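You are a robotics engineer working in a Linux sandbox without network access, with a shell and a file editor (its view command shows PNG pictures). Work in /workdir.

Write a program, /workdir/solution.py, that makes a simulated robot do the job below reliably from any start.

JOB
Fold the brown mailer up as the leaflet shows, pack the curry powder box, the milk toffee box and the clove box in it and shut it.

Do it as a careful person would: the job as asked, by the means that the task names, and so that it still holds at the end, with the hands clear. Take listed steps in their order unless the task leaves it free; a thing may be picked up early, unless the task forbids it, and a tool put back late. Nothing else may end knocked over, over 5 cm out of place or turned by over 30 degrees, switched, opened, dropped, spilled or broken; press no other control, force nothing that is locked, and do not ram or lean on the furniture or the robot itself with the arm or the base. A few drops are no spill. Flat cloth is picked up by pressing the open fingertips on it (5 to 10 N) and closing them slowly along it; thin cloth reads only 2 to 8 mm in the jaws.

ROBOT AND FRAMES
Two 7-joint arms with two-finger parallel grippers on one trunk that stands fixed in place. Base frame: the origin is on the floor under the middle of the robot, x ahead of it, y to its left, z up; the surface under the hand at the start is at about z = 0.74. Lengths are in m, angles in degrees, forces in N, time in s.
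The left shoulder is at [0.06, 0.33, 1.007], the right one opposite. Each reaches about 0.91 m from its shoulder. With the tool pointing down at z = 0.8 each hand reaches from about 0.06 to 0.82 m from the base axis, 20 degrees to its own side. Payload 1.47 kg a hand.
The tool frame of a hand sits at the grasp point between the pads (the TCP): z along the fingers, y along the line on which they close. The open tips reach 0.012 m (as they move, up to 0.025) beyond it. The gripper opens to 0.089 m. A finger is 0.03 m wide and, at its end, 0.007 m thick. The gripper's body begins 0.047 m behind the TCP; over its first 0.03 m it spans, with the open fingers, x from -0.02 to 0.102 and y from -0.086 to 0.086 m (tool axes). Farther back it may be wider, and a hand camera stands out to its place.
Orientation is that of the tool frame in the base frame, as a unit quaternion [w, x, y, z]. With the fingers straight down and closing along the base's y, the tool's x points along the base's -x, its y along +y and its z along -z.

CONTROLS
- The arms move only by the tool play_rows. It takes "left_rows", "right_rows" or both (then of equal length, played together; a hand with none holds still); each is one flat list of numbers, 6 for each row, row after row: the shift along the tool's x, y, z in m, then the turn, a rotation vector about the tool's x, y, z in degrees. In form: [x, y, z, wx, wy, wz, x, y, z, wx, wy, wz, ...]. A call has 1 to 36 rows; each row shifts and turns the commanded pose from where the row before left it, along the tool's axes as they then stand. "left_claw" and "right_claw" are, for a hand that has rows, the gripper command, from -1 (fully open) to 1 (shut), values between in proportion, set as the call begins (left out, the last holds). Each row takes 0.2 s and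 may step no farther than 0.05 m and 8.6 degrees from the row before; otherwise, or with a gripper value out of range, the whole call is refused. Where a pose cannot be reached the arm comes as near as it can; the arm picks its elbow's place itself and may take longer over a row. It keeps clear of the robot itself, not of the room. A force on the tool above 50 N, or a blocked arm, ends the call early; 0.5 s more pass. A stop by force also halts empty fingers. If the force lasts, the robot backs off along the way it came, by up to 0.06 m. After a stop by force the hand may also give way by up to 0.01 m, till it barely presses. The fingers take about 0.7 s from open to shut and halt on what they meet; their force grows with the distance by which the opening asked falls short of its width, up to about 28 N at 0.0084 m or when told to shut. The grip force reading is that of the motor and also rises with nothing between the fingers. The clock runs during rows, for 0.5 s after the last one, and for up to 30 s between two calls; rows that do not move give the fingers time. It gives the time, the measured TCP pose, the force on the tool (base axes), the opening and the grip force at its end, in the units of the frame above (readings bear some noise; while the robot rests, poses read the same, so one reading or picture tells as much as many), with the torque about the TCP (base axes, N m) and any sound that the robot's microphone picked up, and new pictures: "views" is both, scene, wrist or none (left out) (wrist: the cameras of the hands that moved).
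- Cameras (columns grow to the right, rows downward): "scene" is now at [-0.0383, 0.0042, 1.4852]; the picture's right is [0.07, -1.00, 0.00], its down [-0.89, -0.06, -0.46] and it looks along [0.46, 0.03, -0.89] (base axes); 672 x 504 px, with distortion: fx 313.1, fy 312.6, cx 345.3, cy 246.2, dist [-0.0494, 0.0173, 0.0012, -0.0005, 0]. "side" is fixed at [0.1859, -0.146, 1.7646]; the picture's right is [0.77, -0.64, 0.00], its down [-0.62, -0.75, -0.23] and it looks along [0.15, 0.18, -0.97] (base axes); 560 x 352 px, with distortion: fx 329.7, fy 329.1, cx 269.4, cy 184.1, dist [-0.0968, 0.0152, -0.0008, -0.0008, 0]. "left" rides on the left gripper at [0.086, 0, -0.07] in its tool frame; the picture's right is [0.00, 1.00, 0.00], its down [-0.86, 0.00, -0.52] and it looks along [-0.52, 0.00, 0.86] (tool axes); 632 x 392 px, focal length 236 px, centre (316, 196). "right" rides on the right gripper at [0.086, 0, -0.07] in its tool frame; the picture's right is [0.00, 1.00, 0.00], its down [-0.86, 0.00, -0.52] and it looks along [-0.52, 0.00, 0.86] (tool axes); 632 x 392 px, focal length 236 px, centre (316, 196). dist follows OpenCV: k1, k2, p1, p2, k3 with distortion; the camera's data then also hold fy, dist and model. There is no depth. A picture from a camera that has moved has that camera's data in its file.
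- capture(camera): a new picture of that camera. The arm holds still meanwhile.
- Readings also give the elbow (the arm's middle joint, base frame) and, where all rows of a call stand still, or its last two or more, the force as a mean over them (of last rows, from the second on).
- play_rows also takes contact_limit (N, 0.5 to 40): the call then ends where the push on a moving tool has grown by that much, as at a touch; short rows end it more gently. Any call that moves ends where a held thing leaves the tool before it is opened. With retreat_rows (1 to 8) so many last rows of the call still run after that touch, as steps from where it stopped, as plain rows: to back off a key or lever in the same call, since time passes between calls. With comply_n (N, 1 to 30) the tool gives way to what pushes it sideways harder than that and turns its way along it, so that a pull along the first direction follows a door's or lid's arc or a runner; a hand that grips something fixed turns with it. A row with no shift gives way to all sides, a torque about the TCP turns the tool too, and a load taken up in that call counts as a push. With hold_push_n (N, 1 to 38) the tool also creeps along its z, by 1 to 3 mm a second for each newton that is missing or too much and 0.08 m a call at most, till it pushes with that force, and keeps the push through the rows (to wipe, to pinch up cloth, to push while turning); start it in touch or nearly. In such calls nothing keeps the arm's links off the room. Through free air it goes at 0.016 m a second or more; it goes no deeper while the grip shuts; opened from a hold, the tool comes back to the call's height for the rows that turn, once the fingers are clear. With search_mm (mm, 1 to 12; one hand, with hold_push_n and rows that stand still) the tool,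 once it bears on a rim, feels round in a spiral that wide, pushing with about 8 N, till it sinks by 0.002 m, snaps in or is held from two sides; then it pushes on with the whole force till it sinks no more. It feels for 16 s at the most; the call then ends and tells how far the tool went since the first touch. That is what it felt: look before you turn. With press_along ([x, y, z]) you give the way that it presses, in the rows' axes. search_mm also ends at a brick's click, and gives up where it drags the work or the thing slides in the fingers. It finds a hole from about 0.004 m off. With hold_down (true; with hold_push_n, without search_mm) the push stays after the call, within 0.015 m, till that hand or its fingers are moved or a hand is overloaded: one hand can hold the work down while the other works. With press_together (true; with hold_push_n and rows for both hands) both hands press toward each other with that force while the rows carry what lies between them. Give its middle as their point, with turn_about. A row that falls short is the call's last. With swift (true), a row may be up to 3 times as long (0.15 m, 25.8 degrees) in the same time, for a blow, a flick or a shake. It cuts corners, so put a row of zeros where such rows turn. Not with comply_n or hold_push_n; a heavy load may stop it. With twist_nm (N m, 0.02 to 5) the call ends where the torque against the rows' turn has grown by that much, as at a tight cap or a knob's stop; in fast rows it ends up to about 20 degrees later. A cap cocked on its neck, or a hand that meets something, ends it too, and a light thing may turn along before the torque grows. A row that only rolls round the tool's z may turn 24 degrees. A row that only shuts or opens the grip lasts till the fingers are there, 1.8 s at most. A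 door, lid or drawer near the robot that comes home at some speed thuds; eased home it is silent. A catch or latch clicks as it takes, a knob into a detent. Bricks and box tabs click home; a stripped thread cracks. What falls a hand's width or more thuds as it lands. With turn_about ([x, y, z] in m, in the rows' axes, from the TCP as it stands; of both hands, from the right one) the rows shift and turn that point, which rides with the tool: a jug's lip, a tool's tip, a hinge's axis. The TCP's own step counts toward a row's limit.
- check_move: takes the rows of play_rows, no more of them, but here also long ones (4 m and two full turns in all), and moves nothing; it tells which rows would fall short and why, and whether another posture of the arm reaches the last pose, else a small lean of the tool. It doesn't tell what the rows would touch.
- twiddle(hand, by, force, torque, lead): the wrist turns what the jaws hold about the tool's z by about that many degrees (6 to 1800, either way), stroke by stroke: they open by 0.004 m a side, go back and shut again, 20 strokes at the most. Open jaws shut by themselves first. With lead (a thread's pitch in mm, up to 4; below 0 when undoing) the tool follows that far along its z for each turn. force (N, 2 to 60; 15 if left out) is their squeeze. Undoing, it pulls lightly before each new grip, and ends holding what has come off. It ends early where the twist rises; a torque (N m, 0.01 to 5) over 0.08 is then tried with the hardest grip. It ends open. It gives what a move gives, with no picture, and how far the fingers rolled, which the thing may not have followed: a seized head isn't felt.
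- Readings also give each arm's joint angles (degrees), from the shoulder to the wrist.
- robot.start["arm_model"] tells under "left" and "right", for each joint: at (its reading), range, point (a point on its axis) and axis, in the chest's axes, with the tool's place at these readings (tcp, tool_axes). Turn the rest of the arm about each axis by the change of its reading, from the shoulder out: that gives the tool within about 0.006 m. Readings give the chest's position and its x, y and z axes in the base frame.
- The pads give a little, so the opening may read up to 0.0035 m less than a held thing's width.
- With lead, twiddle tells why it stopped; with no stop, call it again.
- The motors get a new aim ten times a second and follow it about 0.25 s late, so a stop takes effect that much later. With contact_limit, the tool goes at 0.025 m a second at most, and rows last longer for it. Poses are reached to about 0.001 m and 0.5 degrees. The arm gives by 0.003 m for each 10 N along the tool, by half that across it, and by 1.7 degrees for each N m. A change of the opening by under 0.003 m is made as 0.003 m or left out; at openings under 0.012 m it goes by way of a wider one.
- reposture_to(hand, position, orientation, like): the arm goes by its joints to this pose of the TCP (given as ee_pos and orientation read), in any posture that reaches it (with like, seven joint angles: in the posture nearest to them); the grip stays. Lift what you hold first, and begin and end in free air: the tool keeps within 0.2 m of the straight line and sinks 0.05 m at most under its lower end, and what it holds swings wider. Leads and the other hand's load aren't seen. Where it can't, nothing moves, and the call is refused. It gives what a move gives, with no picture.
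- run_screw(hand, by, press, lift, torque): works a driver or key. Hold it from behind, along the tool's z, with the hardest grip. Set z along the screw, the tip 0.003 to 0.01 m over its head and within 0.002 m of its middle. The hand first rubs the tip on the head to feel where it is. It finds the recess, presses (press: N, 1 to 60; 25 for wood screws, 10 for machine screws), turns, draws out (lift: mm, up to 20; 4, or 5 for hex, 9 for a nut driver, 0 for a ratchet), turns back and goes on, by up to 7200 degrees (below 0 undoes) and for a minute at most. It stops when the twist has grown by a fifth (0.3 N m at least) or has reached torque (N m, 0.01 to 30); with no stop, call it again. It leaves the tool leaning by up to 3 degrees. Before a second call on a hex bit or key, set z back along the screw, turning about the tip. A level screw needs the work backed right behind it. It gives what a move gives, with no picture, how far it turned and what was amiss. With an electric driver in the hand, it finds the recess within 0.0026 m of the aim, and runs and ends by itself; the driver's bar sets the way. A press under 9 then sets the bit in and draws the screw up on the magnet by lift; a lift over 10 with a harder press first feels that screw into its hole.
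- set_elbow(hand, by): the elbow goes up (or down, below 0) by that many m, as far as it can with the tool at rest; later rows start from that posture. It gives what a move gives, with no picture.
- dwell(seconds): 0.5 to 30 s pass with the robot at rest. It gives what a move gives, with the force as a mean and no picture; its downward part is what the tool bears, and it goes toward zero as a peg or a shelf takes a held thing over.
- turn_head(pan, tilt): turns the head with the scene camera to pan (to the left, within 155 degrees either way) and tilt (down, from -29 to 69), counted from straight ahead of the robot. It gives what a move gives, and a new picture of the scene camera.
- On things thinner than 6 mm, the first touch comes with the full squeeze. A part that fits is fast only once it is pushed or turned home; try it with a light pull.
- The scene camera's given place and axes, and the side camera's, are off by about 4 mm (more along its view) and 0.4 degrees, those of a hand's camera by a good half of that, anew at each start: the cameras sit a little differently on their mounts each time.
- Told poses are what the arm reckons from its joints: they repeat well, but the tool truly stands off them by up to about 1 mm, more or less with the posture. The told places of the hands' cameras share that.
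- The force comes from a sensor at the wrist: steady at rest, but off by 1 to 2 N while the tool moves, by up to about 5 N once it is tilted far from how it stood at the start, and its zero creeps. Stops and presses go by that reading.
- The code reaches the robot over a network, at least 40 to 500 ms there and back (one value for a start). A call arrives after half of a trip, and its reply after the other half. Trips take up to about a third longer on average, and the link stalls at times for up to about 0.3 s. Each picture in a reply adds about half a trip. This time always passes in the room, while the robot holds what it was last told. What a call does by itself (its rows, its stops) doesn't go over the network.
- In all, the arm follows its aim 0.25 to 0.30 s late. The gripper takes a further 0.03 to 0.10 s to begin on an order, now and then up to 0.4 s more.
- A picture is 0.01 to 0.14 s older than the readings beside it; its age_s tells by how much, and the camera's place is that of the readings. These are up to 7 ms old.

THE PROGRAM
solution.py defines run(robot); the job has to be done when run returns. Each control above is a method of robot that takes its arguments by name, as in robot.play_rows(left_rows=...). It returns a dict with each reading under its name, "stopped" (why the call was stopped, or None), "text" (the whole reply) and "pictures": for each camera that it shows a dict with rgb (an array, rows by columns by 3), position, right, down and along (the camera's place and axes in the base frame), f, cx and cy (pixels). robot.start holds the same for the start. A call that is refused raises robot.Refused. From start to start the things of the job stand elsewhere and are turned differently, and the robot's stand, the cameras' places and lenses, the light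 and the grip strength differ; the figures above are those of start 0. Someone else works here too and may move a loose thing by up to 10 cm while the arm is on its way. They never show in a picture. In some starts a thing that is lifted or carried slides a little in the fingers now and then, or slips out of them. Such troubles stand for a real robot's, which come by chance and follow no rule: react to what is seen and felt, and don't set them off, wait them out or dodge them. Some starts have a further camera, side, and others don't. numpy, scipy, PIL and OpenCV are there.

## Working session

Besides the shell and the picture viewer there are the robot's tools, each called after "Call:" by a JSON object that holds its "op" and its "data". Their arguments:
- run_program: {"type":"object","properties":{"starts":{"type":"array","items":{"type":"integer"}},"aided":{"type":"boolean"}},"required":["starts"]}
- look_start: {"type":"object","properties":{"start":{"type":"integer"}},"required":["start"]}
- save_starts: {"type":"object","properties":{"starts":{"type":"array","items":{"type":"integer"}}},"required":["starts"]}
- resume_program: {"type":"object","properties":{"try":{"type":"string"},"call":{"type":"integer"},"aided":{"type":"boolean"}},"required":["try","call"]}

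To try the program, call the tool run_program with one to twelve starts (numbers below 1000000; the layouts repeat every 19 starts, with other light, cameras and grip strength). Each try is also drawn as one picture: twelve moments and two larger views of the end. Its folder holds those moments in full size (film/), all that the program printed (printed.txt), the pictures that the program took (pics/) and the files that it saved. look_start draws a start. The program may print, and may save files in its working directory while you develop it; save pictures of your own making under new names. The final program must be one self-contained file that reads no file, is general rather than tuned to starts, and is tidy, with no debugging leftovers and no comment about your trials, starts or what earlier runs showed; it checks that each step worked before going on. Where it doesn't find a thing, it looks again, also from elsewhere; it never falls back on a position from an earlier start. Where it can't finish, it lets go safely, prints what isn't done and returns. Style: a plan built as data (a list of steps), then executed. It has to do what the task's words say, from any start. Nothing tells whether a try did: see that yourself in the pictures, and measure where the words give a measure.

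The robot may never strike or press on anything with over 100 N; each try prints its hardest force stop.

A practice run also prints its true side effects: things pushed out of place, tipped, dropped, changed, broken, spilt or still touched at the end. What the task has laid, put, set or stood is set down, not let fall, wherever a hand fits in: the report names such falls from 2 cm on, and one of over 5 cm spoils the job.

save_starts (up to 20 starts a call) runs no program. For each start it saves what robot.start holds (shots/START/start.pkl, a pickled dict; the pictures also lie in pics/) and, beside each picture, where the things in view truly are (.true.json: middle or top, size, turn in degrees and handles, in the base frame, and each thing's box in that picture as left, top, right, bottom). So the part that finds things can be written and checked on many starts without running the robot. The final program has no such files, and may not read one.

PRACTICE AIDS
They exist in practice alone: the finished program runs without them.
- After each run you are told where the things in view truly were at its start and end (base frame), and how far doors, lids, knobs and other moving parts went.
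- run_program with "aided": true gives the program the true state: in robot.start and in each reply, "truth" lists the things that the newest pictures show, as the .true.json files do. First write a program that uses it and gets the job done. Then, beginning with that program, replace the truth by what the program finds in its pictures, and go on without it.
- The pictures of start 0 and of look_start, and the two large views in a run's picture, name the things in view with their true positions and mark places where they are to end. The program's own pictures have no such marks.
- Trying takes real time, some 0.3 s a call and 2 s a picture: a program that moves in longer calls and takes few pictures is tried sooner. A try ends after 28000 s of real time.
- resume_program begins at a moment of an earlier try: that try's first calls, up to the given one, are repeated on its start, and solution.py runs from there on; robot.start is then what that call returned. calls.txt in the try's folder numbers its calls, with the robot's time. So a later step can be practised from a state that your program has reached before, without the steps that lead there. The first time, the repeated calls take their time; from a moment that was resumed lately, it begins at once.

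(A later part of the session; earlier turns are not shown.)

```bash
cd /workdir && ls && ls src dev tools && wc -l src/*.py dev/*.py && cat dev/hook.py dev/drive.py && cat tools/b.sh tools/r.sh tools/sum.sh
```

```text
__pycache__
dev
pics
runs
shots
solution.py
src
start0
tools
dev:
drive.py
e1.py
e10.py
e11.py
e12.py
e13.py
e14.py
e15.py
e16.py
e17.py
e2.py
e3.py
e4.py
e5.py
e6.py
e7.py
e8.py
e9.py
fold.py
hook.py
lib0.py
lib1.py
shut.py
x1.py
x2.py

src:
a_geometry.py
b_vision.py
c_arms.py
d_table.py
e_job.py
f_fold.py
g_shut.py
h_check.py
i_plan.py

tools:
b.sh
caps.py
clear.py
col.py
geo.py
grip.py
l.sh
mock.py
mont.py
pic.py
r.sh
rig.py
s.sh
sum.sh
swept.py
t1.py
t2.py
t3.py
t4.py
t5.py
t6.py
t7.py
top.py
   155 src/a_geometry.py
   230 src/b_vision.py
   174 src/c_arms.py
   104 src/d_table.py
   169 src/e_job.py
   384 src/f_fold.py
   217 src/g_shut.py
    70 src/h_check.py
    70 src/i_plan.py
    54 dev/drive.py
    18 dev/e1.py
     7 dev/e10.py
    13 dev/e11.py
     7 dev/e12.py
     7 dev/e13.py
    28 dev/e14.py
    27 dev/e15.py
     7 dev/e16.py
     2 dev/e17.py
    22 dev/e2.py
    17 dev/e3.py
    30 dev/e4.py
    20 dev/e5.py
    33 dev/e6.py
    30 dev/e7.py
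    24 dev/e8.py
    12 dev/e9.py
   200 dev/fold.py
    52 dev/hook.py
    40 dev/lib0.py
   114 dev/lib1.py
    74 dev/shut.py
    29 dev/x1.py
     6 dev/x2.py
  2446 total


# ---- dev hook
import pickle, sys, time
np.set_printoptions(suppress=True,linewidth=200,precision=1)
LOG=open('log.txt','w')
def log(*a): print(*a,file=LOG,flush=True)
SHORT={'back wall':'B','front wall':'F','lid':'Lid','tuck flap':'T'}
def short(n):
    n=n.replace('brown mailer ','')
    if n in SHORT: return SHORT[n]
    w=n.split(); return w[0][0]+{'back ear':'BE','front ear':'FE','outer wall':'O','inner wall':'I','wall top':'Top','lid wing':'W'}[' '.join(w[1:])]
def true_pose(T):
    m=T['brown mailer']; O=np.array(m['centre'][:2])*1000; yaw=m['yaw']+90
    K={'left outer wall':(0,95.8),'right outer wall':(0,-95.8),'back wall':(56.5,0),'front wall':(-56.5,0)}
    a=[(0,0)]; q=[O]
    for k,v in K.items():
        if 'brown mailer '+k in T: a.append(v); q.append(np.array(T['brown mailer '+k]['pivot'][:2])*1000)
    a=np.array(a)@[1,1j]; q=np.array(q)@[1,1j]
    if len(a)>2:
        w=np.degrees(np.angle(np.sum((q-q.mean())*np.conj(a-a.mean())))); yaw=(yaw+w)/2
        o=np.mean(q-a*np.exp(1j*np.radians(yaw))); O=o.real,o.imag
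    return np.array([*O,yaw])
xyz=lambda b:np.array([b.state[k] for k in('x','y','yaw')])
class Spy:
    def __init__(s,r,n=0): s.r=r; s.start=r.start; s.Refused=r.Refused; s.n=n; s.truth={t['name']:t for t in r.start.get('truth',[])}; s.job=None; s.track=[]
    def __getattr__(s,name):
        def call(**k):
            rep=getattr(s.r,name)(**k); s.n+=1
            if rep.get('truth'): s.truth={t['name']:t for t in rep['truth']}
            f=sys._getframe(1); who=[]
            while f and len(who)<2:
                if f.f_code.co_name not in('play','go','push','call','bear_down','rise','dwell','spied','release'): who.append(f'{f.f_code.co_name}')
                f=f.f_back
            if name in('play_rows','dwell') and s.job and k.get('seconds',1):
                A=s.job.arms; old=A.reply; A.reply=rep; fr=s.job.mailer.frame; txt=''
                for h in A.hands.values():
                    if h.name+'_rows' in k or name=='dwell' and np.linalg.norm(h.force(fr))<15 and h.tip(fr)[2]<190:
                        e=h.measured()-h.aim; txt+=f" {h.name[0]}{h.tip(fr)} F{h.force(fr)}"
                        if h.name+'_claw' in k: txt+=f' g{h.opening():.1f}'
                        J=np.array(rep[h.name+'_joint angles'])
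                        if not rep['stopped'] and 'hold_push_n' not in k and (np.linalg.norm(e[:3])>7 or np.linalg.norm(e[3:])>2.5) and name!='dwell' and sys._getframe(4).f_code.co_name not in('rise','release'): txt+=f" ERR{np.round(e).astype(int)} J{np.round(J).astype(int)}"
                        s.track.append((s.n,who[0],h.name,h.measured(),h.opening(),J,np.array(rep[h.name+'_elbow']),xyz(s.job.mailer)))
                    elif np.linalg.norm(h.force(fr))>6: txt+=f" ({h.force(fr)[2]:.0f})"
                A.reply=old; st=rep['stopped']
                log(s.n,who[0],' '.join(txt.replace('[ ','[').split()).replace('[ ','['),('TOUCH' if 'as much as' in st else 'HELD' if 'held thing' in st else 'STOP '+st[:90]) if st else '',rep.get('heard') or '')
            for c,p in (rep.get('pictures') or {}).items():
                pickle.dump(dict(p={k:v for k,v in p.items() if k!='rgb'},truth=s.truth,who=who,state=s.job.mailer.state if s.job else None),open(f'cap_{s.n:03d}_{c}.pkl','wb'))
            return rep
        return call
    def angles(s): return ' '.join(f"{short(n)}={t['now']+0:.0f}" for n,t in sorted(s.truth.items()) if 'now' in t and 'mailer' in n and abs(t['now'])>1)
    def error(s,b): return xyz(b)-true_pose(s.truth) if 'brown mailer' in s.truth else None
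import base64, zlib, traceback
RESUME=None; UNTIL=99
#RESUME_HERE
_locate=Job.locate; _fitted=Job.fitted; _best=Table.best_place; _gauge=Job.gauge; _paths=Arms.paths; _choose=choose_grasp
def print(*a): log('!!',*[str(x)[:170] for x in a], '@',SPY.n, ' '.join(f'{f.name}:{f.lineno}' for f in traceback.extract_tb(sys.exc_info()[2])[1:5]))
def fitted(self,*a):
    f=_fitted(self,*a); self.lastfit=f; return f
Job.fitted=fitted
def spied(self,hand,doubtful=()):
    try: r=_locate(self,hand,doubtful)
    finally:
        f=self.lastfit; log('   >>',self.robot.n,hand.name[0],f.body.place,'err',self.robot.error(f.body),'sup %.2f'%f.support,np.array([f.doubt[k] for k in('x','y','yaw')]),self.robot.angles())
    return r
Job.locate=spied
def gauge(self,views,choices):
    _gauge(self,views,choices); log('   GAUGE',{k:self.mailer.state[k] for k in choices[0]},self.robot.angles())
Job.gauge=gauge
def best(self,now,needs,fp,boxes):
    g=_best(self,now,needs,fp,boxes); p=np.array([now if g is None else g]); br=self.box_room(boxes)
    log('   PLACE',now,'->',g,'crowding',self.crowding(p,fp,br),self.crowding(p,needs.zones,br),'depth',self.depth(p)); return g
Table.best_place=best
def choose_grasp(job,name):
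    h=_choose(job,name); t=job.robot.truth.get(name); b=job.boxes[name]
    log('   GRASP',name,np.array(h),b.place,'err',t and np.array([*(b.place[:2]-1000*np.array(t['centre'][:2])),wrapped(b.place[2]-t['yaw'],180)])); return h
def paths(goals,*a):
    r=_paths(goals,*a)
    for h,p in r.items(): SPY.rows.append((SPY.step,SPY.n,h.name,np.array(p),max(h.gap,h.opening()),xyz(SPY.job.mailer)))
    return r
Arms.paths=staticmethod(paths)
def snapshot(job):
    t=job.table and dict(job.table.__dict__,grid=job.table.grid[[0,-1]][:,[0,-1]].mean((0,1)),room={k:np.packbits(v<0) for k,v in job.table.room.items()})
    return dict(state=job.mailer.state,table=t,boxes={k:(b.state,box_size(b)) for k,b in job.boxes.items()},packed=job.packed,head=job.head.__dict__,hands={s:(h.camera.__dict__,h.aim,h.gap) for s,h in job.hands.items()})
def restore(job,d):
    job.mailer.state=d['state']; job.packed=d['packed']; job.head.__dict__=d['head']
    if d['table']:
        T=job.table=Table.__new__(Table); T.__dict__=d['table']; T.grid=level_grid(T.grid,600,T.CELL); n=len(T.grid)
        T.room={k:T.distances(np.unpackbits(v)[:n*n].reshape(n,n)>0) for k,v in T.room.items()}
    for k,(st,q) in d['boxes'].items():
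        b=Body({"box":Panel(None,(0,0),0,mirrored([(-q[0]/2,q[1]/2),(q[0]/2,q[1]/2)]))},q[2],0); b.state=st; job.boxes[k]=b
    for s,(c,aim,gap) in d['hands'].items(): h=job.hands[s]; h.camera.__dict__=c; h.aim=aim; h.gap=gap; h.resync()
def run(robot):
    global SPY
    SPY=robot=Spy(robot); job=Job(robot); robot.job=job; robot.rows=[]; first=0
    if RESUME:
        d=pickle.loads(zlib.decompress(base64.b64decode(RESUME))); restore(job,d); first=d['step']; robot.n=d['n']
    try:
        for i,step in list(enumerate(PLAN))[first:UNTIL]:
            open(f'state_{i:02d}.z','wb').write(zlib.compress(pickle.dumps(snapshot(job)|dict(step=i,n=robot.n)))); robot.step=i
            log('==',i,step.name,'n',robot.n,'t %.0f'%job.arms.reply['t'])
            if not carry_out(job,step): log('== GAVE UP',robot.angles()); break
        else: log('== END',robot.angles())
    except Exception as e:
        log('== FAILED',traceback.format_exc()[-700:]); robot.capture(camera='scene'); log(robot.angles())
    pickle.dump(robot.track,open('track.pkl','wb')); pickle.dump(robot.rows,open('rows.pkl','wb'))
cd /workdir; cat src/*.py "$@" > solution.py; python3 -m py_compile solution.py
# usage: r.sh run step [until] : build solution.py that resumes at this step of that run
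cd /workdir; python3 - "$@" <<'PY'
import sys,glob,base64,zlib,pickle,os
run=glob.glob(f'runs/{int(sys.argv[1]):03d}_*')[0]; z=open(f'{run}/state_{int(sys.argv[2]):02d}.z','rb').read()
src=''.join(open(f).read() for f in sorted(glob.glob('src/*.py'))+['dev/hook.py','dev/drive.py'])
until=sys.argv[3] if len(sys.argv)>3 else '99'
src=src.replace('#RESUME_HERE',f"RESUME='{base64.b64encode(z).decode()}'; UNTIL={until}")
open('solution.py','w').write(src); compile(src,'s','exec')
print('try',os.path.basename(run),'call',pickle.loads(zlib.decompress(z))['n'],len(z))
PY
# usage: sum.sh runnumber [width] : short report of each start of a run
cd /workdir; for R in runs/$(printf %03d $1)_*; do echo "#### $R"; grep -h "^==\|ERR\|STOP\|Snag\|Error\|^!!" $R/log.txt | grep -v "^== [0-9]" | cut -c1-${2:-170}; grep "^== [0-9]" $R/log.txt | tail -1; tail -n 1 $R/log.txt | cut -c1-200; done
```

```bash
cd /workdir && cat src/a_geometry.py src/b_vision.py
```

```text
"""Fold a card mailer, pack three small boxes in it and shut it.

Lengths are in mm and angles in degrees. The mailer's frame lies under the middle of its floor:
u points to the lid, v to the left and z up from the table. A side is +1 (left) or -1 (right).
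"""
import copy
from collections import namedtuple

import cv2
import numpy as np
from scipy import ndimage
from scipy.spatial.transform import Rotation

LEFT, RIGHT = 1, -1
SIDE_NAME = {LEFT: "left", RIGHT: "right"}


class Snag(Exception):
    """A step met something that it did not expect."""


# ---------------------------------------------------------------- geometry

def sin(angle):
    return np.sin(np.radians(angle))


def cos(angle):
    return np.cos(np.radians(angle))


def about_z(angle):
    return np.array([[cos(angle), -sin(angle), 0], [sin(angle), cos(angle), 0], [0, 0, 1]])


def wrapped(angle, period=360):
    return (angle + period / 2) % period - period / 2


class Frame:
    """Level axes on the table."""

    def __init__(self, x, y, z, yaw):
        self.origin, self.yaw, self.axes = np.array([x, y, z], float), yaw, about_z(yaw)

    def turned(self, angle):
        return Frame(*self.origin, self.yaw + angle)

    def to_base(self, points):
        return self.origin + np.asarray(points, float) @ self.axes.T

    def from_base(self, points):
        return (np.asarray(points, float) - self.origin) @ self.axes


# A flat piece hinged on its parent at `hinge`; the outline's first axis points away from the hinge.
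Panel = namedtuple("Panel", "parent hinge heading outline")


def mirrored(half):
    return half + [(a, -b) for a, b in reversed(half)]


def mailer_panels():
    panels = {
        "floor": Panel(None, (0, 0), 0, mirrored([(-56.5, 95.8), (56.5, 95.8)])),
        "front wall": Panel("floor", (-56.5, 0), 180, mirrored([(0, 92.4), (60.5, 92.4), (60.5, 10), (52, 4)])),
        "back wall": Panel("floor", (56.5, 0), 0, mirrored([(0, 92.4), (60.9, 92.4)])),
        "lid": Panel("back wall", (60.9, 0), 0, mirrored([(0, 84.4), (109.6, 84.4)])),
        "flap": Panel("lid", (109.6, 0), 0, mirrored([(0, 80), (35, 80), (45, 77), (51.5, 70), (54, 61)])),
    }
    ear = [(0, 2.5), (52, 2.5), (52, 42), (27, 56), (0, 58)]
    wing = [(0, 2), (10, 5), (20, 10), (30, 18), (40, 30), (52, 51), (52, 84), (0, 102)]
    lining = mirrored([(0, 53), (58, 50.5), (58, 40), (60.5, 38), (60.5, 21), (58, 19)])
    for side, name in SIDE_NAME.items():
        for part, parent, sign, offset, outline in (("back ear", "back wall", side, 92.4, ear),
                                                    ("front ear", "front wall", -side, 92.4, ear),
                                                    ("wing", "lid", side, 84.4, wing)):
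            panels[f"{name} {part}"] = Panel(parent, (0, sign * offset), 90 * sign,
                                             [(a, -sign * b) for a, b in outline])
        panels[f"{name} wall"] = Panel("floor", (0, side * 95.8), 90 * side, mirrored([(0, 58), (60.9, 58)]))
        panels[f"{name} ridge"] = Panel(f"{name} wall", (60.9, 0), 0, mirrored([(0, 53.5), (7, 53.5)]))
        panels[f"{name} lining"] = Panel(f"{name} ridge", (7, 0), 0, lining)
    return panels


class Body:
    """A thing of hinged panels; `state` holds its place and the angle of each fold."""

    def __init__(self, panels, thickness, z):
        self.panels, self.thickness = panels, thickness
        self.state = dict.fromkeys(panels, 0.0) | {"x": 0.0, "y": 0.0, "z": z, "yaw": 0.0}
        rim = []
        for index, panel in enumerate(panels.values()):
            corners = np.array(panel.outline, float)
            for a, b in zip(corners, np.roll(corners, -1, 0)):
                length = np.linalg.norm(b - a)
                count = int(length / 4)
                rim += [[index, *(a + (b - a) * (k + 0.5) / count), *((b - a) / length)] for k in range(count)]
        self.rim = np.array(rim)

    def changed(self, changes):
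        other = copy.copy(self)
        other.state = self.state | changes
        return other

    @property
    def place(self):
        return np.array([self.state[key] for key in ("x", "y", "yaw")])

    def moved(self, place):
        return self.changed(dict(zip(("x", "y", "yaw"), place)))

    @property
    def frame(self):
        return Frame(*(self.state[key] for key in ("x", "y", "z", "yaw")))

    def placements(self):
        """The axes and the origin of each panel's middle plane, in the base frame."""
        frame, placed = self.frame, {}
        for name, panel in self.panels.items():
            axes, origin = placed[panel.parent] if panel.parent else (
                frame.axes, frame.to_base([0, 0, self.thickness / 2]))
            c, s = cos(self.state[name]), sin(self.state[name])
            placed[name] = (axes @ about_z(panel.heading) @ [[c, 0, -s], [0, 1, 0], [s, 0, c]],
                            origin + axes[:, :2] @ panel.hinge)
        return placed

    def corners(self):
        """The corners of both faces of each panel."""
        return {name: np.concatenate([origin + self.panels[name].outline @ axes[:, :2].T
                                      + axes[:, 2] * face * self.thickness for face in (-0.5, 0.5)])
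                for name, (axes, origin) in self.placements().items()}

    def above(self, height):
        """The panels that reach higher than this."""
        return [name for name, corners in self.corners().items() if corners[:, 2].max() > self.state["z"] + height]

    def family(self, names):
        """These panels and all that hang on them."""
        members = []
        for name, panel in self.panels.items():
            if name in names or panel.parent in members:
                members.append(name)
        return members

    def rim_points(self, picks, face, ahead=0):
        """Points on the panels' edges; face is -0.5 for the underside and 0.5 for the top."""
        axes, origins = (np.array(part) for part in zip(*self.placements().values()))
        rim = self.rim[picks]
        panel = rim[:, 0].astype(int)
        local = np.column_stack([rim[:, 1:3] + ahead * rim[:, 3:], np.ones(len(rim)) * face * self.thickness])
        return origins[panel] + np.einsum("nij,nj->ni", axes[panel], local)


# ---------------------------------------------------------------- vision

def ramp(values, low, high):
    return np.clip((values - low) / (high - low), 0, 1)


def level_grid(middle, span, cell):
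    """Points a cell apart that reach span from the middle along x and y."""
    size = int(span / cell)
    return middle + cell * np.moveaxis(np.mgrid[-size:size + 1, -size:size + 1, 0:1][..., 0], 0, -1)


def sample(image, pixels, outside=0.0):
    return ndimage.map_coordinates(image, [pixels[..., 1], pixels[..., 0]], order=1, cval=outside)


class Camera:
    """What is learnt of one camera: how it sits on its mount, and the table's colour in its pictures."""

    def __init__(self):
        self.mount, self.table = np.zeros(6), None


class View:
    """One picture. Its colours are logarithms, taken relative to the table's colour."""

    def __init__(self, picture, camera, around):
        self.camera, self.lens = camera, picture
        self.place = 1000 * np.array(picture["position"], float)
        self.axes = np.array([picture[key] for key in ("right", "down", "along")], float)
        rgb = picture["rgb"].astype(np.float32)
        self.shape = rgb.shape[:2]
        red, green, blue = np.moveaxis(np.log(cv2.GaussianBlur(rgb, (0, 0), 0.9) + 4), 2, 0)
        colours = np.array([red - blue, green - (red + blue) / 2, (red + green + blue) / 3])
        camera.table = self.table_colour(colours, around)
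        self.warmth, self.green, self.light = colours - camera.table[:, None, None]
        self.balanced = cv2.GaussianBlur(rgb, (0, 0), 0.6) + 4
        self.balanced /= np.exp([camera.table[0] / 2, camera.table[1], -camera.table[0] / 2])
        self.lit = ramp(self.light, -1.35, -1.1)
        self.card = (ramp(self.warmth, 0.18, 0.36) * ramp(self.warmth, 0.95, 0.75)
                     * ramp(abs(self.green), 0.14, 0.08) * self.lit)

    def table_colour(self, colours, around):
        spots = level_grid(around + [100, 0, 0], 280, 6).reshape(-1, 3)
        found = np.array([sample(plane, self.project(spots), np.nan) for plane in colours]).T
        found = found[np.isfinite(found[:, 0])]
        colour = self.camera.table
        if colour is None:
            found = found[found[:, 2] > np.median(found[:, 2]) - 0.4]
            colour = np.percentile(found[:, :2], 20, 0)
        for width in (0.12, 0.08, 0.05):
            alike = found[(abs(found[:, 0] - colour[0]) < width) & (found[:, 2] > np.median(found[:, 2]) - 0.4)]
            if len(alike) > 100:
                colour = np.median(alike, 0)
        if len(colour) < 3:
            raise Snag("no table is in view")
        return colour

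    def project(self, points, mount=None):
        mount = self.camera.mount if mount is None else mount
        turn = Rotation.from_rotvec(mount[3:], degrees=True).as_matrix()
        local = ((points - self.place) @ self.axes.T - mount[:3]) @ turn
        depth = np.maximum(local[..., 2], 5)
        x, y = local[..., 0] / depth, local[..., 1] / depth
        if self.lens.get("dist") is not None:
            k1, k2, p1, p2, k3 = self.lens["dist"]
            r2 = np.minimum(x * x + y * y, 3)
            gain = 1 + r2 * (k1 + r2 * (k2 + r2 * k3))
            x, y = (x * gain + 2 * p1 * x * y + p2 * (r2 + 2 * x * x),
                    y * gain + 2 * p2 * x * y + p1 * (r2 + 2 * y * y))
        return np.stack([self.lens["f"] * x + self.lens["cx"],
                         self.lens.get("fy", self.lens["f"]) * y + self.lens["cy"]], -1)

    def shows(self, body):
        pixels = self.project(np.concatenate(list(body.corners().values())))
        return np.all((pixels > 0) & (pixels < self.shape[::-1]))

    def silhouette(self, body, leave_out=()):
        mask = np.zeros(self.shape, np.float32)
        for name, corners in body.corners().items():
            if name not in leave_out:
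                pixels = np.clip(self.project(corners), -4000, 4000)
                cv2.fillConvexPoly(mask, cv2.convexHull(np.round(16 * pixels).astype(np.int32)), 1, shift=4)
        return mask

    def contour(self, body, leave_out=()):
        """The rim points that bound the body in this picture: which, on which face, where, and their normals."""
        wanted = [index for index, name in enumerate(body.panels) if name not in leave_out]
        mask, every = self.silhouette(body), np.flatnonzero(np.isin(body.rim[:, 0], wanted))
        under, top = (self.project(body.rim_points(every, face)) for face in (-0.5, 0.5))
        along = self.project(body.rim_points(every, 0.5, ahead=1)) - top
        size = np.linalg.norm(along, axis=1)
        normal = np.column_stack([along[:, 1], -along[:, 0]]) / np.maximum(size, 1e-9)[:, None]
        every, under, top, size = (np.concatenate([part, part]) for part in (every, under, top, size))
        normal = np.concatenate([normal, -normal])
        on_top = np.sum((top - under) * normal, 1) > 0
        pixels = np.where(on_top[:, None], top, under)
        keep = (size > 0.15) & np.all((pixels > 6) & (pixels < np.array(self.shape[::-1]) - 7), 1)
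        for out in (2, 4):
            keep &= sample(mask, pixels + out * normal) < 0.3
        return every[keep], on_top[keep] - 0.5, pixels[keep], normal[keep]

    def edges(self, colour, contrast, pixels, normal, reach):
        """How far along each normal the colour ends, and whether it does so within reach."""
        steps = np.arange(-reach - 2.5, reach + 2.6, 0.5)
        line = pixels[:, None] + steps[:, None] * normal[:, None]
        inside, lit, level = (sample(image, line) for image in (colour, self.lit, contrast))
        fall = (level[:, :-2] - level[:, 2:])[:, 3:-3]
        ends = (inside[:, :-10] - inside[:, 10:] > 0.45) & (lit[:, 10:] > 0.5)
        ends &= (fall[:, 1:-1] >= fall[:, :-2]) & (fall[:, 1:-1] >= fall[:, 2:])
        score = ends * fall[:, 1:-1] / (1 + (steps[5:-5] / reach) ** 2)
        row, best = np.arange(len(pixels)), score.argmax(1)
        before, peak, after = (fall[row, best + k] for k in range(3))
        fine = 0.25 * (after - before) / np.maximum(2 * peak - before - after, 1e-6)
        return steps[5:-5][best] + np.clip(fine, -0.25, 0.25), score[row, best] > 0

    def card_colour(self):
        return self.card, self.balanced[..., 0] - self.balanced[..., 2]


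Fit = namedtuple("Fit", "body support doubt")


def fit(body, views, spread, colour=View.card_colour, camera=None, slack=1.2, leave_out=()):
    """Pull the body's outline on to the edges in the views.

    spread names the parts of the state that may change, and by about how much. Where a camera is
    given, its mount is fitted too. Gives the body, the share of its outline that the pictures bear
    out, and the doubt left in each part.
    """
    keys, count = list(spread), len(spread)
    scale = np.array(list(spread.values()) + ([3, 3, 3, 0.3, 0.3, 0.3] if camera else []), float)
    start = np.array([body.state[key] for key in keys] + ([0] * 6 if camera else []), float)
    values = start.copy()
    colours = [colour(view) for view in views]

    def posed(trial):
        return body.changed(dict(zip(keys, trial))), trial[count:] if camera else None

    for reach in slack * np.array([8, 5, 3.5, 2.5, 1.7, 1.7]) // 0.5 * 0.5:
        slopes, misses, expected = [], [], 0
        current = posed(values)[0]
        for view, (inside, contrast) in zip(views, colours):
            picks, face, pixels, normal = view.contour(current, leave_out)
            if not len(picks):
                continue
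            miss, found = view.edges(inside, contrast, pixels, normal, reach)
            expected += np.sum(sample(view.lit, pixels + 3 * normal) > 0.5)
            columns = []
            for nudge in 0.05 * np.eye(len(values)):
                trial, mount = posed(values + nudge)
                shift = view.project(trial.rim_points(picks, face), mount) - pixels
                columns.append(np.sum(shift * normal, 1) / 0.05)
            slopes.append(np.array(columns).T[found])
            misses.append(miss[found])
        if sum(map(len, misses)) < 12:
            return Fit(body, 0.0, dict(spread))
        slopes, misses, step = np.concatenate(slopes), np.concatenate(misses), np.zeros(len(values))
        for width in np.array([1, 0.6, 0.3, 0.3]) * reach:
            weight = 0.5 / (1 + ((misses - slopes @ step) / width) ** 2) ** 2
            sureness = slopes.T @ (weight[:, None] * slopes) + np.diag(scale ** -2)
            step = np.linalg.solve(sureness, slopes.T @ (weight * misses) + (start - values) / scale ** 2)
        values = values + step
        if camera:
            camera.mount = values[count:]
    support = np.sum(abs(misses - slopes @ step) < slack) / max(expected, 1)
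    return Fit(posed(values)[0], support, dict(zip(keys, np.sqrt(np.diag(np.linalg.inv(sureness))))))


def search(body, view, middle, span, yaws):
    """The place within span of middle where the mailer's silhouette covers card, with none around it."""
    cell, half = 4, 320
    near, wide = level_grid(middle, half, cell), level_grid(middle, half + span, cell)
    ground = sample(view.card, view.project(wide))
    tall, best = body.above(80), (-1, body)
    for yaw in yaws:
        trial = body.changed({"x": middle[0], "y": middle[1], "yaw": yaw})
        low, whole = (sample(view.silhouette(trial, names), view.project(near)) for names in (tall, ()))
        ring = cv2.dilate(low, np.ones((11, 11))) * (1 - cv2.dilate(whole, np.ones((3, 3))))
        score = cv2.matchTemplate(ground, low / max(low.sum(), 1) - ring / max(ring.sum(), 1), cv2.TM_CCORR)
        spot = np.unravel_index(score.argmax(), score.shape)
        x, y = wide[spot][:2] + half
        if score[spot] > best[0]:
            best = (score[spot], trial.changed({"x": x, "y": y}))
    return best


# A box's size, the way its colour points (from warm to green), and how far it does where pale and where full.
Kind = namedtuple("Kind", "length width height hue pale full")
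BOXES = {
    "curry powder box": Kind(85, 40, 20, 14, 0.27, 0.8),
    "milk toffee box": Kind(80, 42, 18, -44, 0.17, 0.33),
    "clove box": Kind(72, 36, 18, 70, 0.09, 0.25),
}


def box_colour(name, view, mailer):
    """The pixels of a box's colour: the full ones, and pale ones that join them outside the mailer."""
    kind = BOXES[name]
    along = view.warmth * cos(kind.hue) + view.green * sin(kind.hue)
    across = view.green * cos(kind.hue) - view.warmth * sin(kind.hue)
    alike = (abs(across) < 0.07 + 0.14 * along) & (view.light > -1.6)
    full = ndimage.binary_opening(alike & (along > kind.full), np.ones((2, 2)))
    outside = cv2.dilate(view.silhouette(mailer), np.ones((5, 5))) == 0
    return ndimage.binary_propagation(full, mask=full | alike & (along > kind.pale) & outside)


def find_box(name, view, mailer, middle, span):
    """The box of this name within span of middle (a point on what it lies on), or None."""
    kind, cell, tinted = BOXES[name], 2, box_colour(name, view, mailer)
    labels, _ = ndimage.label(cv2.dilate(tinted.astype(np.uint8), np.ones((3, 3))))
    blobs = np.zeros(view.shape, np.float32)
    for index in np.flatnonzero(np.bincount(labels[tinted], minlength=1) > 25):
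        pixels = np.argwhere(tinted & (labels == index))[:, ::-1].astype(np.int32)
        cv2.fillConvexPoly(blobs, cv2.convexHull(pixels), 1)
    blobs = cv2.GaussianBlur(blobs, (0, 0), 0.8)
    grid = level_grid(middle + [0, 0, kind.height / 2], span, cell)
    labels, count = ndimage.label(sample(blobs, view.project(grid)) > 0.5)
    outline = mirrored([(-kind.length / 2, kind.width / 2), (kind.length / 2, kind.width / 2)])
    box, best = Body({"box": Panel(None, (0, 0), 0, outline)}, kind.height, middle[2]), Fit(None, 0.5, {})
    for index in range(1, count + 1):
        (x, y), sides, yaw = cv2.minAreaRect(grid[labels == index][:, :2].astype(np.float32))
        if abs(max(sides) - kind.length - 10) < 30 and abs(min(sides) - kind.width - 10) < 30:
            guess = box.changed({"x": x, "y": y, "yaw": yaw + 90 * (sides[0] < sides[1])})
            found = fit(guess, [view], {"x": 15, "y": 15, "yaw": 20}, lambda _: (blobs, blobs), slack=2.5)
            if view.shows(found.body):
                best = max(best, found, key=lambda trial: trial.support)
    return best.body
```

```bash
cd /workdir && cat src/c_arms.py src/d_table.py src/e_job.py
```

```text
# ---------------------------------------------------------------- arms

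# A hand's pose is [x, y, z, azimuth, lean x, lean y]. The azimuth is that of the camera's side of
# the hand, and the lean is the way in which the top of the hand is tipped from upright.

def attitude(azimuth, lean_x, lean_y):
    tipped = Rotation.from_rotvec([-lean_y, lean_x, 0], degrees=True).as_matrix()
    return tipped @ about_z(azimuth) @ np.diag([1.0, -1, -1])


def finger_reach(gap):
    """How far the fingertips stand out beyond the tool's centre at this opening."""
    return np.sqrt(55 ** 2 - (gap / 2 - 9) ** 2) - 29.4


class Slipped(Snag):
    """What the hand carried has left the fingers."""


class Hand:
    def __init__(self, arms, side):
        self.arms, self.side, self.name, self.camera = arms, side, SIDE_NAME[side], Camera()
        self.aim = np.array([0, 0, 0, -180.0 * side, 0, 0])
        self.resync()
        self.gap = self.opening()

    def reading(self, key):
        return self.arms.reply[f"{self.name}_{key}"]

    def opening(self):
        return 1000 * self.reading("finger_gap")

    def measured(self):
        axes = Rotation.from_quat(np.roll(self.reading("orientation"), -1)).as_matrix()
        up = -axes[:, 2]
        lean = up[:2] / max(np.hypot(*up[:2]), 1e-9) * np.degrees(np.arccos(np.clip(up[2], -1, 1)))
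        level = attitude(0, *lean).T @ axes
        azimuth = self.aim[3] + wrapped(np.degrees(np.arctan2(-level[1, 0], level[0, 0])) - self.aim[3])
        return np.array([*(1000 * np.array(self.reading("ee_pos"))), azimuth, *lean])

    def resync(self):
        self.aim = self.measured()

    def tip(self, frame, at=(0, 0, 0)):
        pose = self.measured()
        return frame.from_base(pose[:3] + attitude(*pose[3:]) @ np.add(at, [0, 0, finger_reach(self.opening())]))

    def force(self, frame):
        mean = self.arms.reply.get(f"{self.name}_mean force", self.reading("contact_force"))
        return np.array(mean) @ frame.axes

    def shifted(self, frame, *step):
        return self.aim + [*(frame.axes @ step), 0, 0, 0]

    def go(self, *poses, gap=None, **options):
        """Move through the poses, or stay; True if a touch ended the move."""
        return self.arms.play({self: poses}, {} if gap is None else {self: gap}, **options)

    def push(self, force, direction, *poses, **options):
        """Keep up a push in a direction of the base frame while moving through the poses."""
        along = attitude(*self.aim[3:]).T @ direction / np.linalg.norm(direction)
        self.go(*poses, hold_push_n=force, press_along=along.tolist(), exact=False, **options)
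        self.resync()

    def bear_down(self, force, rest=8):
        self.push(force, [0, 0, -1], rest=rest, hold_down=True)

    def rise(self, height):
        self.resync()
        self.go(self.aim + [0, 0, 8, 0, 0, 0], self.aim + [0, 0, height, 0, 0, 0], step=20, exact=False)
        self.resync()

    def release(self, gap):
        """Stop bearing down, then open the fingers."""
        load = self.reading("contact_force")[2]
        if load > 6:
            self.go(self.aim + [0, 0, 0.27 * load, 0, 0, 0], step=3, exact=False)
        self.go(gap=gap, rest=3, exact=False)
        self.resync()


class Stance:
    """Makes the poses that put the point `at` of a hand (tool axes, from between its tips) on places in a frame."""

    def __init__(self, hand, frame, azimuth, lean=(0, 0), at=(0, 0, 0), gap=0):
        self.hand, self.frame = hand, frame
        self.usual = {"azimuth": azimuth, "lean": lean, "at": at, "gap": gap}

    def __call__(self, *place, **changes):
        azimuth, lean, at, gap = (self.usual | changes).values()
        angles = [azimuth + self.frame.yaw, *(self.frame.axes[:2, :2] @ lean)]
        centre = self.frame.to_base(place) - attitude(*angles) @ np.add(at, [0, 0, finger_reach(gap)])
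        return np.array([*centre, *angles])


class Arms:
    MOST_ROWS = 36

    def __init__(self, robot):
        self.robot, self.reply, self.clicks = robot, robot.start, 0
        self.hands = {side: Hand(self, side) for side in (LEFT, RIGHT)}

    def call(self, control, **arguments):
        self.reply = getattr(self.robot, control)(**arguments)
        self.clicks += (self.reply.get("heard") or "").count("click")

    def dwell(self, seconds):
        self.call("dwell", seconds=seconds)

    @staticmethod
    def paths(goals, step, turn, rest):
        """For each hand the poses after each row, all hands passing their goals together."""
        paths = {hand: [hand.aim] for hand in goals}
        for index in range(max(map(len, goals.values()))):
            legs = {hand: (paths[hand][-1], poses[min(index, len(poses) - 1)] if len(poses) else hand.aim)
                    for hand, poses in goals.items()}
            rows = 1
            for a, b in legs.values():
                angle = np.degrees(Rotation.from_matrix(attitude(*a[3:]).T @ attitude(*b[3:])).magnitude())
                angle = max(angle, np.linalg.norm(b[3:] - a[3:]))
                rows = max(rows, int(np.ceil(max(np.linalg.norm(b[:3] - a[:3]) / step, angle / turn) - 1e-6)))
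            for hand, (a, b) in legs.items():
                paths[hand] += list(np.linspace(a, b, rows + 1)[1:])
        return {hand: path[1:] + path[-1:] * max(rest, len(path) == 1) for hand, path in paths.items()}

    def play(self, goals, gaps=None, step=40, turn=8, rest=0, touch=None, guard=None, carrying=False,
             exact=True, **options):
        """Move the hands through their goals in rows of at most step and turn, then rest for some rows.

        The move ends at a push of `touch` newtons and gives True; a push of `guard` newtons is a snag.
        """
        for hand, poses in goals.items():
            unloaded = np.linalg.norm(hand.reading("contact_force")) < 3.5
            if len(poses) and unloaded and np.linalg.norm((hand.measured() - hand.aim)[:3]) > 1.8:
                hand.resync()
        paths = self.paths(goals, step, turn, rest)
        if touch or guard:
            options["contact_limit"] = touch or guard
        for hand, gap in (gaps or {}).items():
            hand.gap = gap
            options[f"{hand.name}_claw"] = float(np.interp(gap, [0, 17.5, 44.5, 88.9], [1, 0.6, 0, -1]))
        first, done, restarts = next(iter(paths)), 0, 0
        while done < len(paths[first]):
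            for hand, path in paths.items():
                rows = []
                for pose in path[done:done + self.MOST_ROWS]:
                    axes = attitude(*hand.aim[3:])
                    rows += (axes.T @ (pose - hand.aim)[:3] / 1000).tolist()
                    rows += Rotation.from_matrix(axes.T @ attitude(*pose[3:])).as_rotvec(degrees=True).tolist()
                    hand.aim = pose
                options[f"{hand.name}_rows"] = rows
            self.call("play_rows", **options)
            stopped = self.reply["stopped"]
            if not stopped:
                done += self.MOST_ROWS
                continue
            for hand in paths:
                hand.resync()
            if touch and "as much as" in stopped:
                return True
            if "held thing" not in stopped or restarts == 4:
                raise Snag(stopped)
            if carrying:
                raise Slipped(stopped)
            restarts += 1
            done += int(np.argmin(np.linalg.norm(paths[first][done:done + self.MOST_ROWS] - first.aim, axis=1)))
        for hand in paths:
            miss = hand.measured() - hand.aim
            if exact and (np.linalg.norm(miss[:3]) > 10 or np.linalg.norm(miss[3:]) > 6):
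                hand.resync()
                raise Snag(f"the {hand.name} hand did not get where it was sent")
        return False


# ---------------------------------------------------------------- room on the table

# A patch of the mailer's frame that must be free from this height up.
Zone = namedtuple("Zone", "u v height")
# What a piece of work needs: how far the floor's middle lies behind the table's edge, and free zones.
Needs = namedtuple("Needs", "depth zones")
# Where both arms work well on the mailer (x, y, yaw), and the cost that is borne rather than move it.
HANDY_PLACE, HANDY_SPAN, STAYING_WORTH = np.array([390, 170, 0]), np.array([45, 60, 10]), 15


class Table:
    """How much room there is on the table at several heights, and where its front edge runs."""
    CELL = 5
    HEIGHTS = (3, 35, 65, 100, 150)

    def __init__(self, views, mailer, boxes):
        self.grid = level_grid(mailer.frame.origin + [100, 0, 0], 600, self.CELL)
        bare = [self.bare(view) for view in views]
        self.edge = self.front_edge(self.seen(views, bare, 0), mailer.frame.origin)
        for view, image in zip(views, bare):
            for body, grow in [(mailer, 5)] + [(box, 13) for box in boxes]:
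                image += cv2.dilate(view.silhouette(body), np.ones((grow, grow))) * (view.lit > 0.5)
        free, self.room = self.depth(self.grid) < 12, {}
        for height in self.HEIGHTS:
            free = free | self.seen(views, bare, height)
            self.room[height] = self.distances(ndimage.binary_opening(~free, np.ones((2, 2))))

    @staticmethod
    def bare(view):
        alike = (abs(cv2.blur(view.warmth, (3, 3))) < 0.08) & (abs(cv2.blur(view.green, (3, 3))) < 0.05)
        alike[int(0.87 * view.shape[0]):] = False
        return ndimage.binary_opening(alike & (view.light > -0.9), np.ones((5, 5))).astype(np.float32)

    def seen(self, views, images, height):
        """Where one of the views looks through the point at this height on to bare table."""
        return np.any([sample(image, view.project(self.grid + [0, 0, height])) > 0.9
                       for view, image in zip(views, images)], 0)

    def front_edge(self, bare, near):
        """Slope and offset of the edge's x over y."""
        bare = ndimage.binary_opening(bare, np.ones((5, 5)))
        x, y = self.grid[bare.argmax(0), 0, 0] - self.CELL / 2, self.grid[0, :, 1]
        usable = bare.any(0) & (abs(y - near[1]) < 400)
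        x, y = x[usable], y[usable]
        lines = [(slope, offset) for slope in np.arange(-0.3, 0.3, 0.01) for offset in np.unique((x - slope * y) // 3 * 3)]
        slope, offset = max(lines, key=lambda line: np.sum(abs(x - np.polyval(line, y)) < 5))
        close = abs(x - slope * y - offset) < 8
        return np.polyfit(y[close], x[close], 1)

    def depth(self, points):
        """How far the points lie behind the front edge."""
        return points[..., 0] - np.polyval(self.edge, points[..., 1])

    def distances(self, taken):
        return self.CELL * (ndimage.distance_transform_edt(~taken) - ndimage.distance_transform_edt(taken))

    def box_room(self, boxes):
        taken = np.zeros(self.grid.shape[:2], bool)
        taken[0, 0] = True
        for box in boxes:
            half = np.max(box.panels["box"].outline, 0)
            taken |= np.all(abs(box.frame.from_base(self.grid)[..., :2]) < half, -1)
        return self.distances(taken)

    def least(self, room, places, points):
        """For each place (x, y, yaw) of the mailer, the least room at any of the points that go with it."""
        spots = (places[:, :1] + 1j * places[:, 1:2]
                 + np.exp(1j * np.radians(places[:, 2:])) * (points[:, 0] + 1j * points[:, 1]))
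        cells = [np.clip(np.round((part - start) / self.CELL).astype(int), 0, size - 1)
                 for part, start, size in zip((spots.real, spots.imag), self.grid[0, 0], room.shape)]
        return room[tuple(cells)].min(1)

    def crowding(self, places, zones, box_room):
        """For each place of the mailer, a cost for zones that come near fixed things or the boxes."""
        cost = np.zeros(len(places))
        for zone in zones:
            points = np.array([(u, v) for u in np.linspace(*zone.u, int(np.ptp(zone.u) / 14) + 2)
                               for v in np.linspace(*zone.v, int(np.ptp(zone.v) / 14) + 2)])
            on_rim = np.isin(points[:, 0], zone.u) | np.isin(points[:, 1], zone.v)
            points = np.concatenate([points[on_rim], points[~on_rim][::3]])
            room = self.least(self.room[zone.height], places, points)
            cost += np.maximum(22 - room, 0) ** 2 / 4 + 10 * np.maximum(8 - room, 0) ** 2
            if zone.height == self.HEIGHTS[0]:
                room = self.least(box_room, places, points)
                cost += np.maximum(22 - room, 0) ** 2 / 8 + np.maximum(8 - room, 0) ** 2
        return cost

    def best_place(self, now, needs, footprint, boxes):
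        """The place (x, y, yaw) to which the mailer should be drawn for a piece of work, or None if it may stay."""
        box_room = self.box_room(boxes)
        steps = np.mgrid[-160:161:8, -160:161:8, -24:25:4].reshape(3, -1).T
        places = np.vstack([now, steps + [now[0], now[1], 0]])
        cost = np.sum((np.maximum(abs(places - HANDY_PLACE) - HANDY_SPAN, 0) / [5, 5, 1]) ** 2, 1)
        cost += np.sum(((places - HANDY_PLACE) / [40, 60, 4]) ** 2, 1)
        cost += np.maximum(needs.depth - self.depth(places), 0) ** 2
        cost += self.crowding(places, footprint + needs.zones, box_room)
        cost[0] -= STAYING_WORTH
        best = np.argsort(cost)[:1500]
        on_way = [self.crowding(now + share * (places[best] - now), footprint, box_room) for share in (0.2, 0.4, 0.6, 0.8)]
        cost = cost[best] + np.maximum(np.max(on_way, 0) - self.crowding(places[:1], footprint, box_room), 0) / 2
        choice = best[cost.argmin()]
        return places[choice] if choice else None


# ---------------------------------------------------------------- what is known of the job, and looking

WORK_AREA = np.array([400.0, 100, 740])
CARD = 2.9


class Job:
    def __init__(self, robot):
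        self.robot, self.arms = robot, Arms(robot)
        self.hands = self.arms.hands
        self.left, self.right = self.hands[LEFT], self.hands[RIGHT]
        self.head, self.mailer = Camera(), Body(mailer_panels(), CARD, WORK_AREA[2])
        self.table, self.boxes, self.packed = None, {}, []

    @property
    def frame(self):
        return self.mailer.frame

    def note(self, folds):
        self.mailer = self.mailer.changed(folds)

    def view(self, hand):
        return View(self.robot.capture(camera=hand.name)["pictures"][hand.name], hand.camera, self.frame.origin)

    def head_views(self):
        """Pictures from the head: as it stands, then turned to and fro."""
        yield View(self.robot.capture(camera="scene")["pictures"]["scene"], self.head, WORK_AREA)
        for pan, tilt in ((10, 60), (35, 58), (-20, 58), (10, 45)):
            yield View(self.robot.turn_head(pan=pan, tilt=tilt)["pictures"]["scene"], self.head, WORK_AREA)

    def perch_pose(self, hand, height=200):
        """Where a hand waits and looks from: beside the tray, clear of the lid and of the other hand."""
        return Stance(hand, self.frame, -180 * hand.side - self.frame.yaw)(-20, 150 * hand.side, height)

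    def perch(self, hand, *by_way_of, height=200):
        """Take a hand that is clear of the work to its perch, turning it only once it is up there."""
        goal, last = self.perch_pose(hand, height), by_way_of[-1] if by_way_of else hand.aim
        if by_way_of or hand.gap or np.linalg.norm(goal - last) > 8:
            over = np.array([*goal[:2], max(goal[2], last[2]), last[3], 0, 0])
            hand.go(*by_way_of, over, goal, gap=0, exact=False)

    def let_go(self):
        """Free both hands from whatever they are at: back along the fingers, up, and out to the perch."""
        for hand in sorted(self.hands.values(), key=lambda each: np.linalg.norm(each.reading("contact_force"))):
            hand.resync()
            if hand.tip(self.frame)[2] < 235:
                gripping = hand.opening() > hand.gap + 0.8
                hand.release(min(hand.opening() + 16 * gripping, 88))
                back = hand.aim - [*(70 * attitude(*hand.aim[3:])[:, 2]), 0, 0, 0]
                hand.go(back, step=10, exact=False)
                hand.rise(max(250 - hand.tip(self.frame)[2], 8))
            self.perch(hand)

    def stand_aside(self):
        level = Frame(*self.frame.origin, 0)
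        self.arms.play({hand: [Stance(hand, level, -180 * side)(0, 270 * side, 320)] for side, hand in self.hands.items()},
                       exact=False)

    def search(self, middle, span, yaws):
        """Find the mailer roughly, from the head."""
        for view in self.head_views():
            score, found = search(self.mailer, view, middle, span, yaws)
            if score > 0.6:
                self.mailer = found
                return
        raise Snag("the mailer is not to be seen")

    def fitted(self, view, mailer, doubtful):
        unsure = mailer.above(75) + mailer.family(doubtful)
        spread = {"x": 10, "y": 10, "yaw": 4} | {name: 4 for name in mailer.above(10) if name not in unsure}
        return fit(mailer, [view], spread, leave_out=unsure)

    def locate(self, hand, doubtful=()):
        """Find the mailer exactly from where a hand is now. Gives the view, and how far off the mailer was."""
        view, before = self.view(hand), self.mailer.place
        found = self.fitted(view, self.mailer, doubtful)
        if found.support < 0.7:
            rough = search(self.mailer, view, self.frame.origin, 130, self.frame.yaw + np.arange(-40, 41, 4))[1]
            found = max(found, self.fitted(view, rough, doubtful), key=lambda trial: trial.support)
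        if found.support < 0.5 or max(found.doubt["x"], found.doubt["y"]) > 1.5:
            raise Snag("the mailer does not look as it should")
        self.mailer = self.mailer.moved(found.body.place)
        return view, np.linalg.norm((self.mailer.place - before) * [1, 1, 2])

    def look(self, hand, height=200, doubtful=()):
        """Find the mailer from the hand's perch; failing that from higher up, and then from the head."""
        failures = 0
        for _ in range(5):
            self.perch(hand, height=height + 70 * (failures == 1))
            try:
                view, off = self.locate(hand, doubtful)
                if off < 25:
                    return view
            except Snag:
                failures += 1
                if failures == 2:
                    self.stand_aside()
                    self.search(self.frame.origin, 220, self.frame.yaw + np.arange(-60, 61, 5))
        raise Snag("the mailer does not look as it should")

    def confirm(self, hand):
        """Find the mailer once a hand is committed to it; a jump means that the hand stands wrong."""
        view, off = self.locate(hand)
        if off > 15:
            raise Snag("the mailer has moved")
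        return view

    def gauge(self, views, choices):
        """Note the choice of folds that explains the card in the views best; it takes clear signs to beat the first."""
        scores = np.zeros(len(choices))
        for view in views:
            masks = np.array([view.silhouette(self.mailer.changed(folds)) for folds in choices])
            change = masks - masks[0]
            scores += np.sum(change * (view.card - 0.5 * view.lit) - 0.1 * abs(change), (1, 2))
        scores[0] += 25
        self.note(choices[scores.argmax()])

    def update_boxes(self, view):
        """Note where this view shows the boxes that are still to be packed, and give their names."""
        found = {}
        for name in BOXES.keys() - self.packed:
            middle = self.boxes[name].frame.origin if name in self.boxes else self.frame.origin
            found[name] = find_box(name, view, self.mailer, middle, 150 if name in self.boxes else 550)
        self.boxes |= {name: box for name, box in found.items() if box}
        return [name for name, box in found.items() if box]

    def seek_box(self, name):
        """Find a box afresh: from the right hand's perch, then from elsewhere."""
        if name in self.update_boxes(self.look(self.right)):
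            return
        self.boxes.pop(name, None)
        for hand, azimuth, u, v in ((self.right, 90, 40, -230), (self.right, 0, 60, -280), (self.right, 150, -40, -330),
                                    (self.right, 0, 100, -120), (self.left, -90, 0, 170)):
            hand.go(self.perch_pose(hand, 270), Stance(hand, self.frame, azimuth)(u, v, 270), gap=88.9, exact=False)
            seen = self.update_boxes(self.view(hand))
            self.perch(hand)
            if name in seen:
                return
        raise Snag(f"the {name} is not to be seen")


def survey(job):
    """Find the blank, feel the table's height, true up the hands' cameras on the blank and map the table."""
    job.search(WORK_AREA, 320, range(-180, 180, 5))
    job.stand_aside()
    job.look(job.left)
    probe = Stance(job.left, job.frame, -180 - job.frame.yaw)
    job.left.go(probe(20, 40, 200), probe(20, 40, 45))
    if not job.left.go(probe(20, 40, -30), step=3, touch=2):
        raise Snag("no table was felt under the blank")
    job.note({"z": job.frame.origin[2] + job.left.tip(job.frame)[2] - CARD + 0.2})
    job.left.rise(200)
    level, views = Frame(*job.frame.to_base([60, 0, 0]), 0), []
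    for side, hand in job.hands.items():
        shots, across = [], 40 if side == LEFT else -110
        for azimuth, ahead, height in ((180, -60, 300), (90, 0, 250), (0, 30, 220)):
            hand.go(Stance(hand, level, -azimuth * side)(ahead, across, height), gap=88.9, rest=1, exact=False)
            shots.append(job.view(hand))
        hand.go(Stance(hand, level, -180 * side)(-60, 270 * side, 320), gap=0, exact=False)
        found = fit(job.mailer, shots, {"x": 20, "y": 20, "yaw": 5}, camera=hand.camera)
        if found.support < 0.8:
            hand.camera.mount = np.zeros(6)
            raise Snag("the views of the blank do not agree")
        job.mailer, views = found.body, views + shots
    for view in views:
        job.update_boxes(view)
    job.table = Table(views, job.mailer, job.boxes.values())
```

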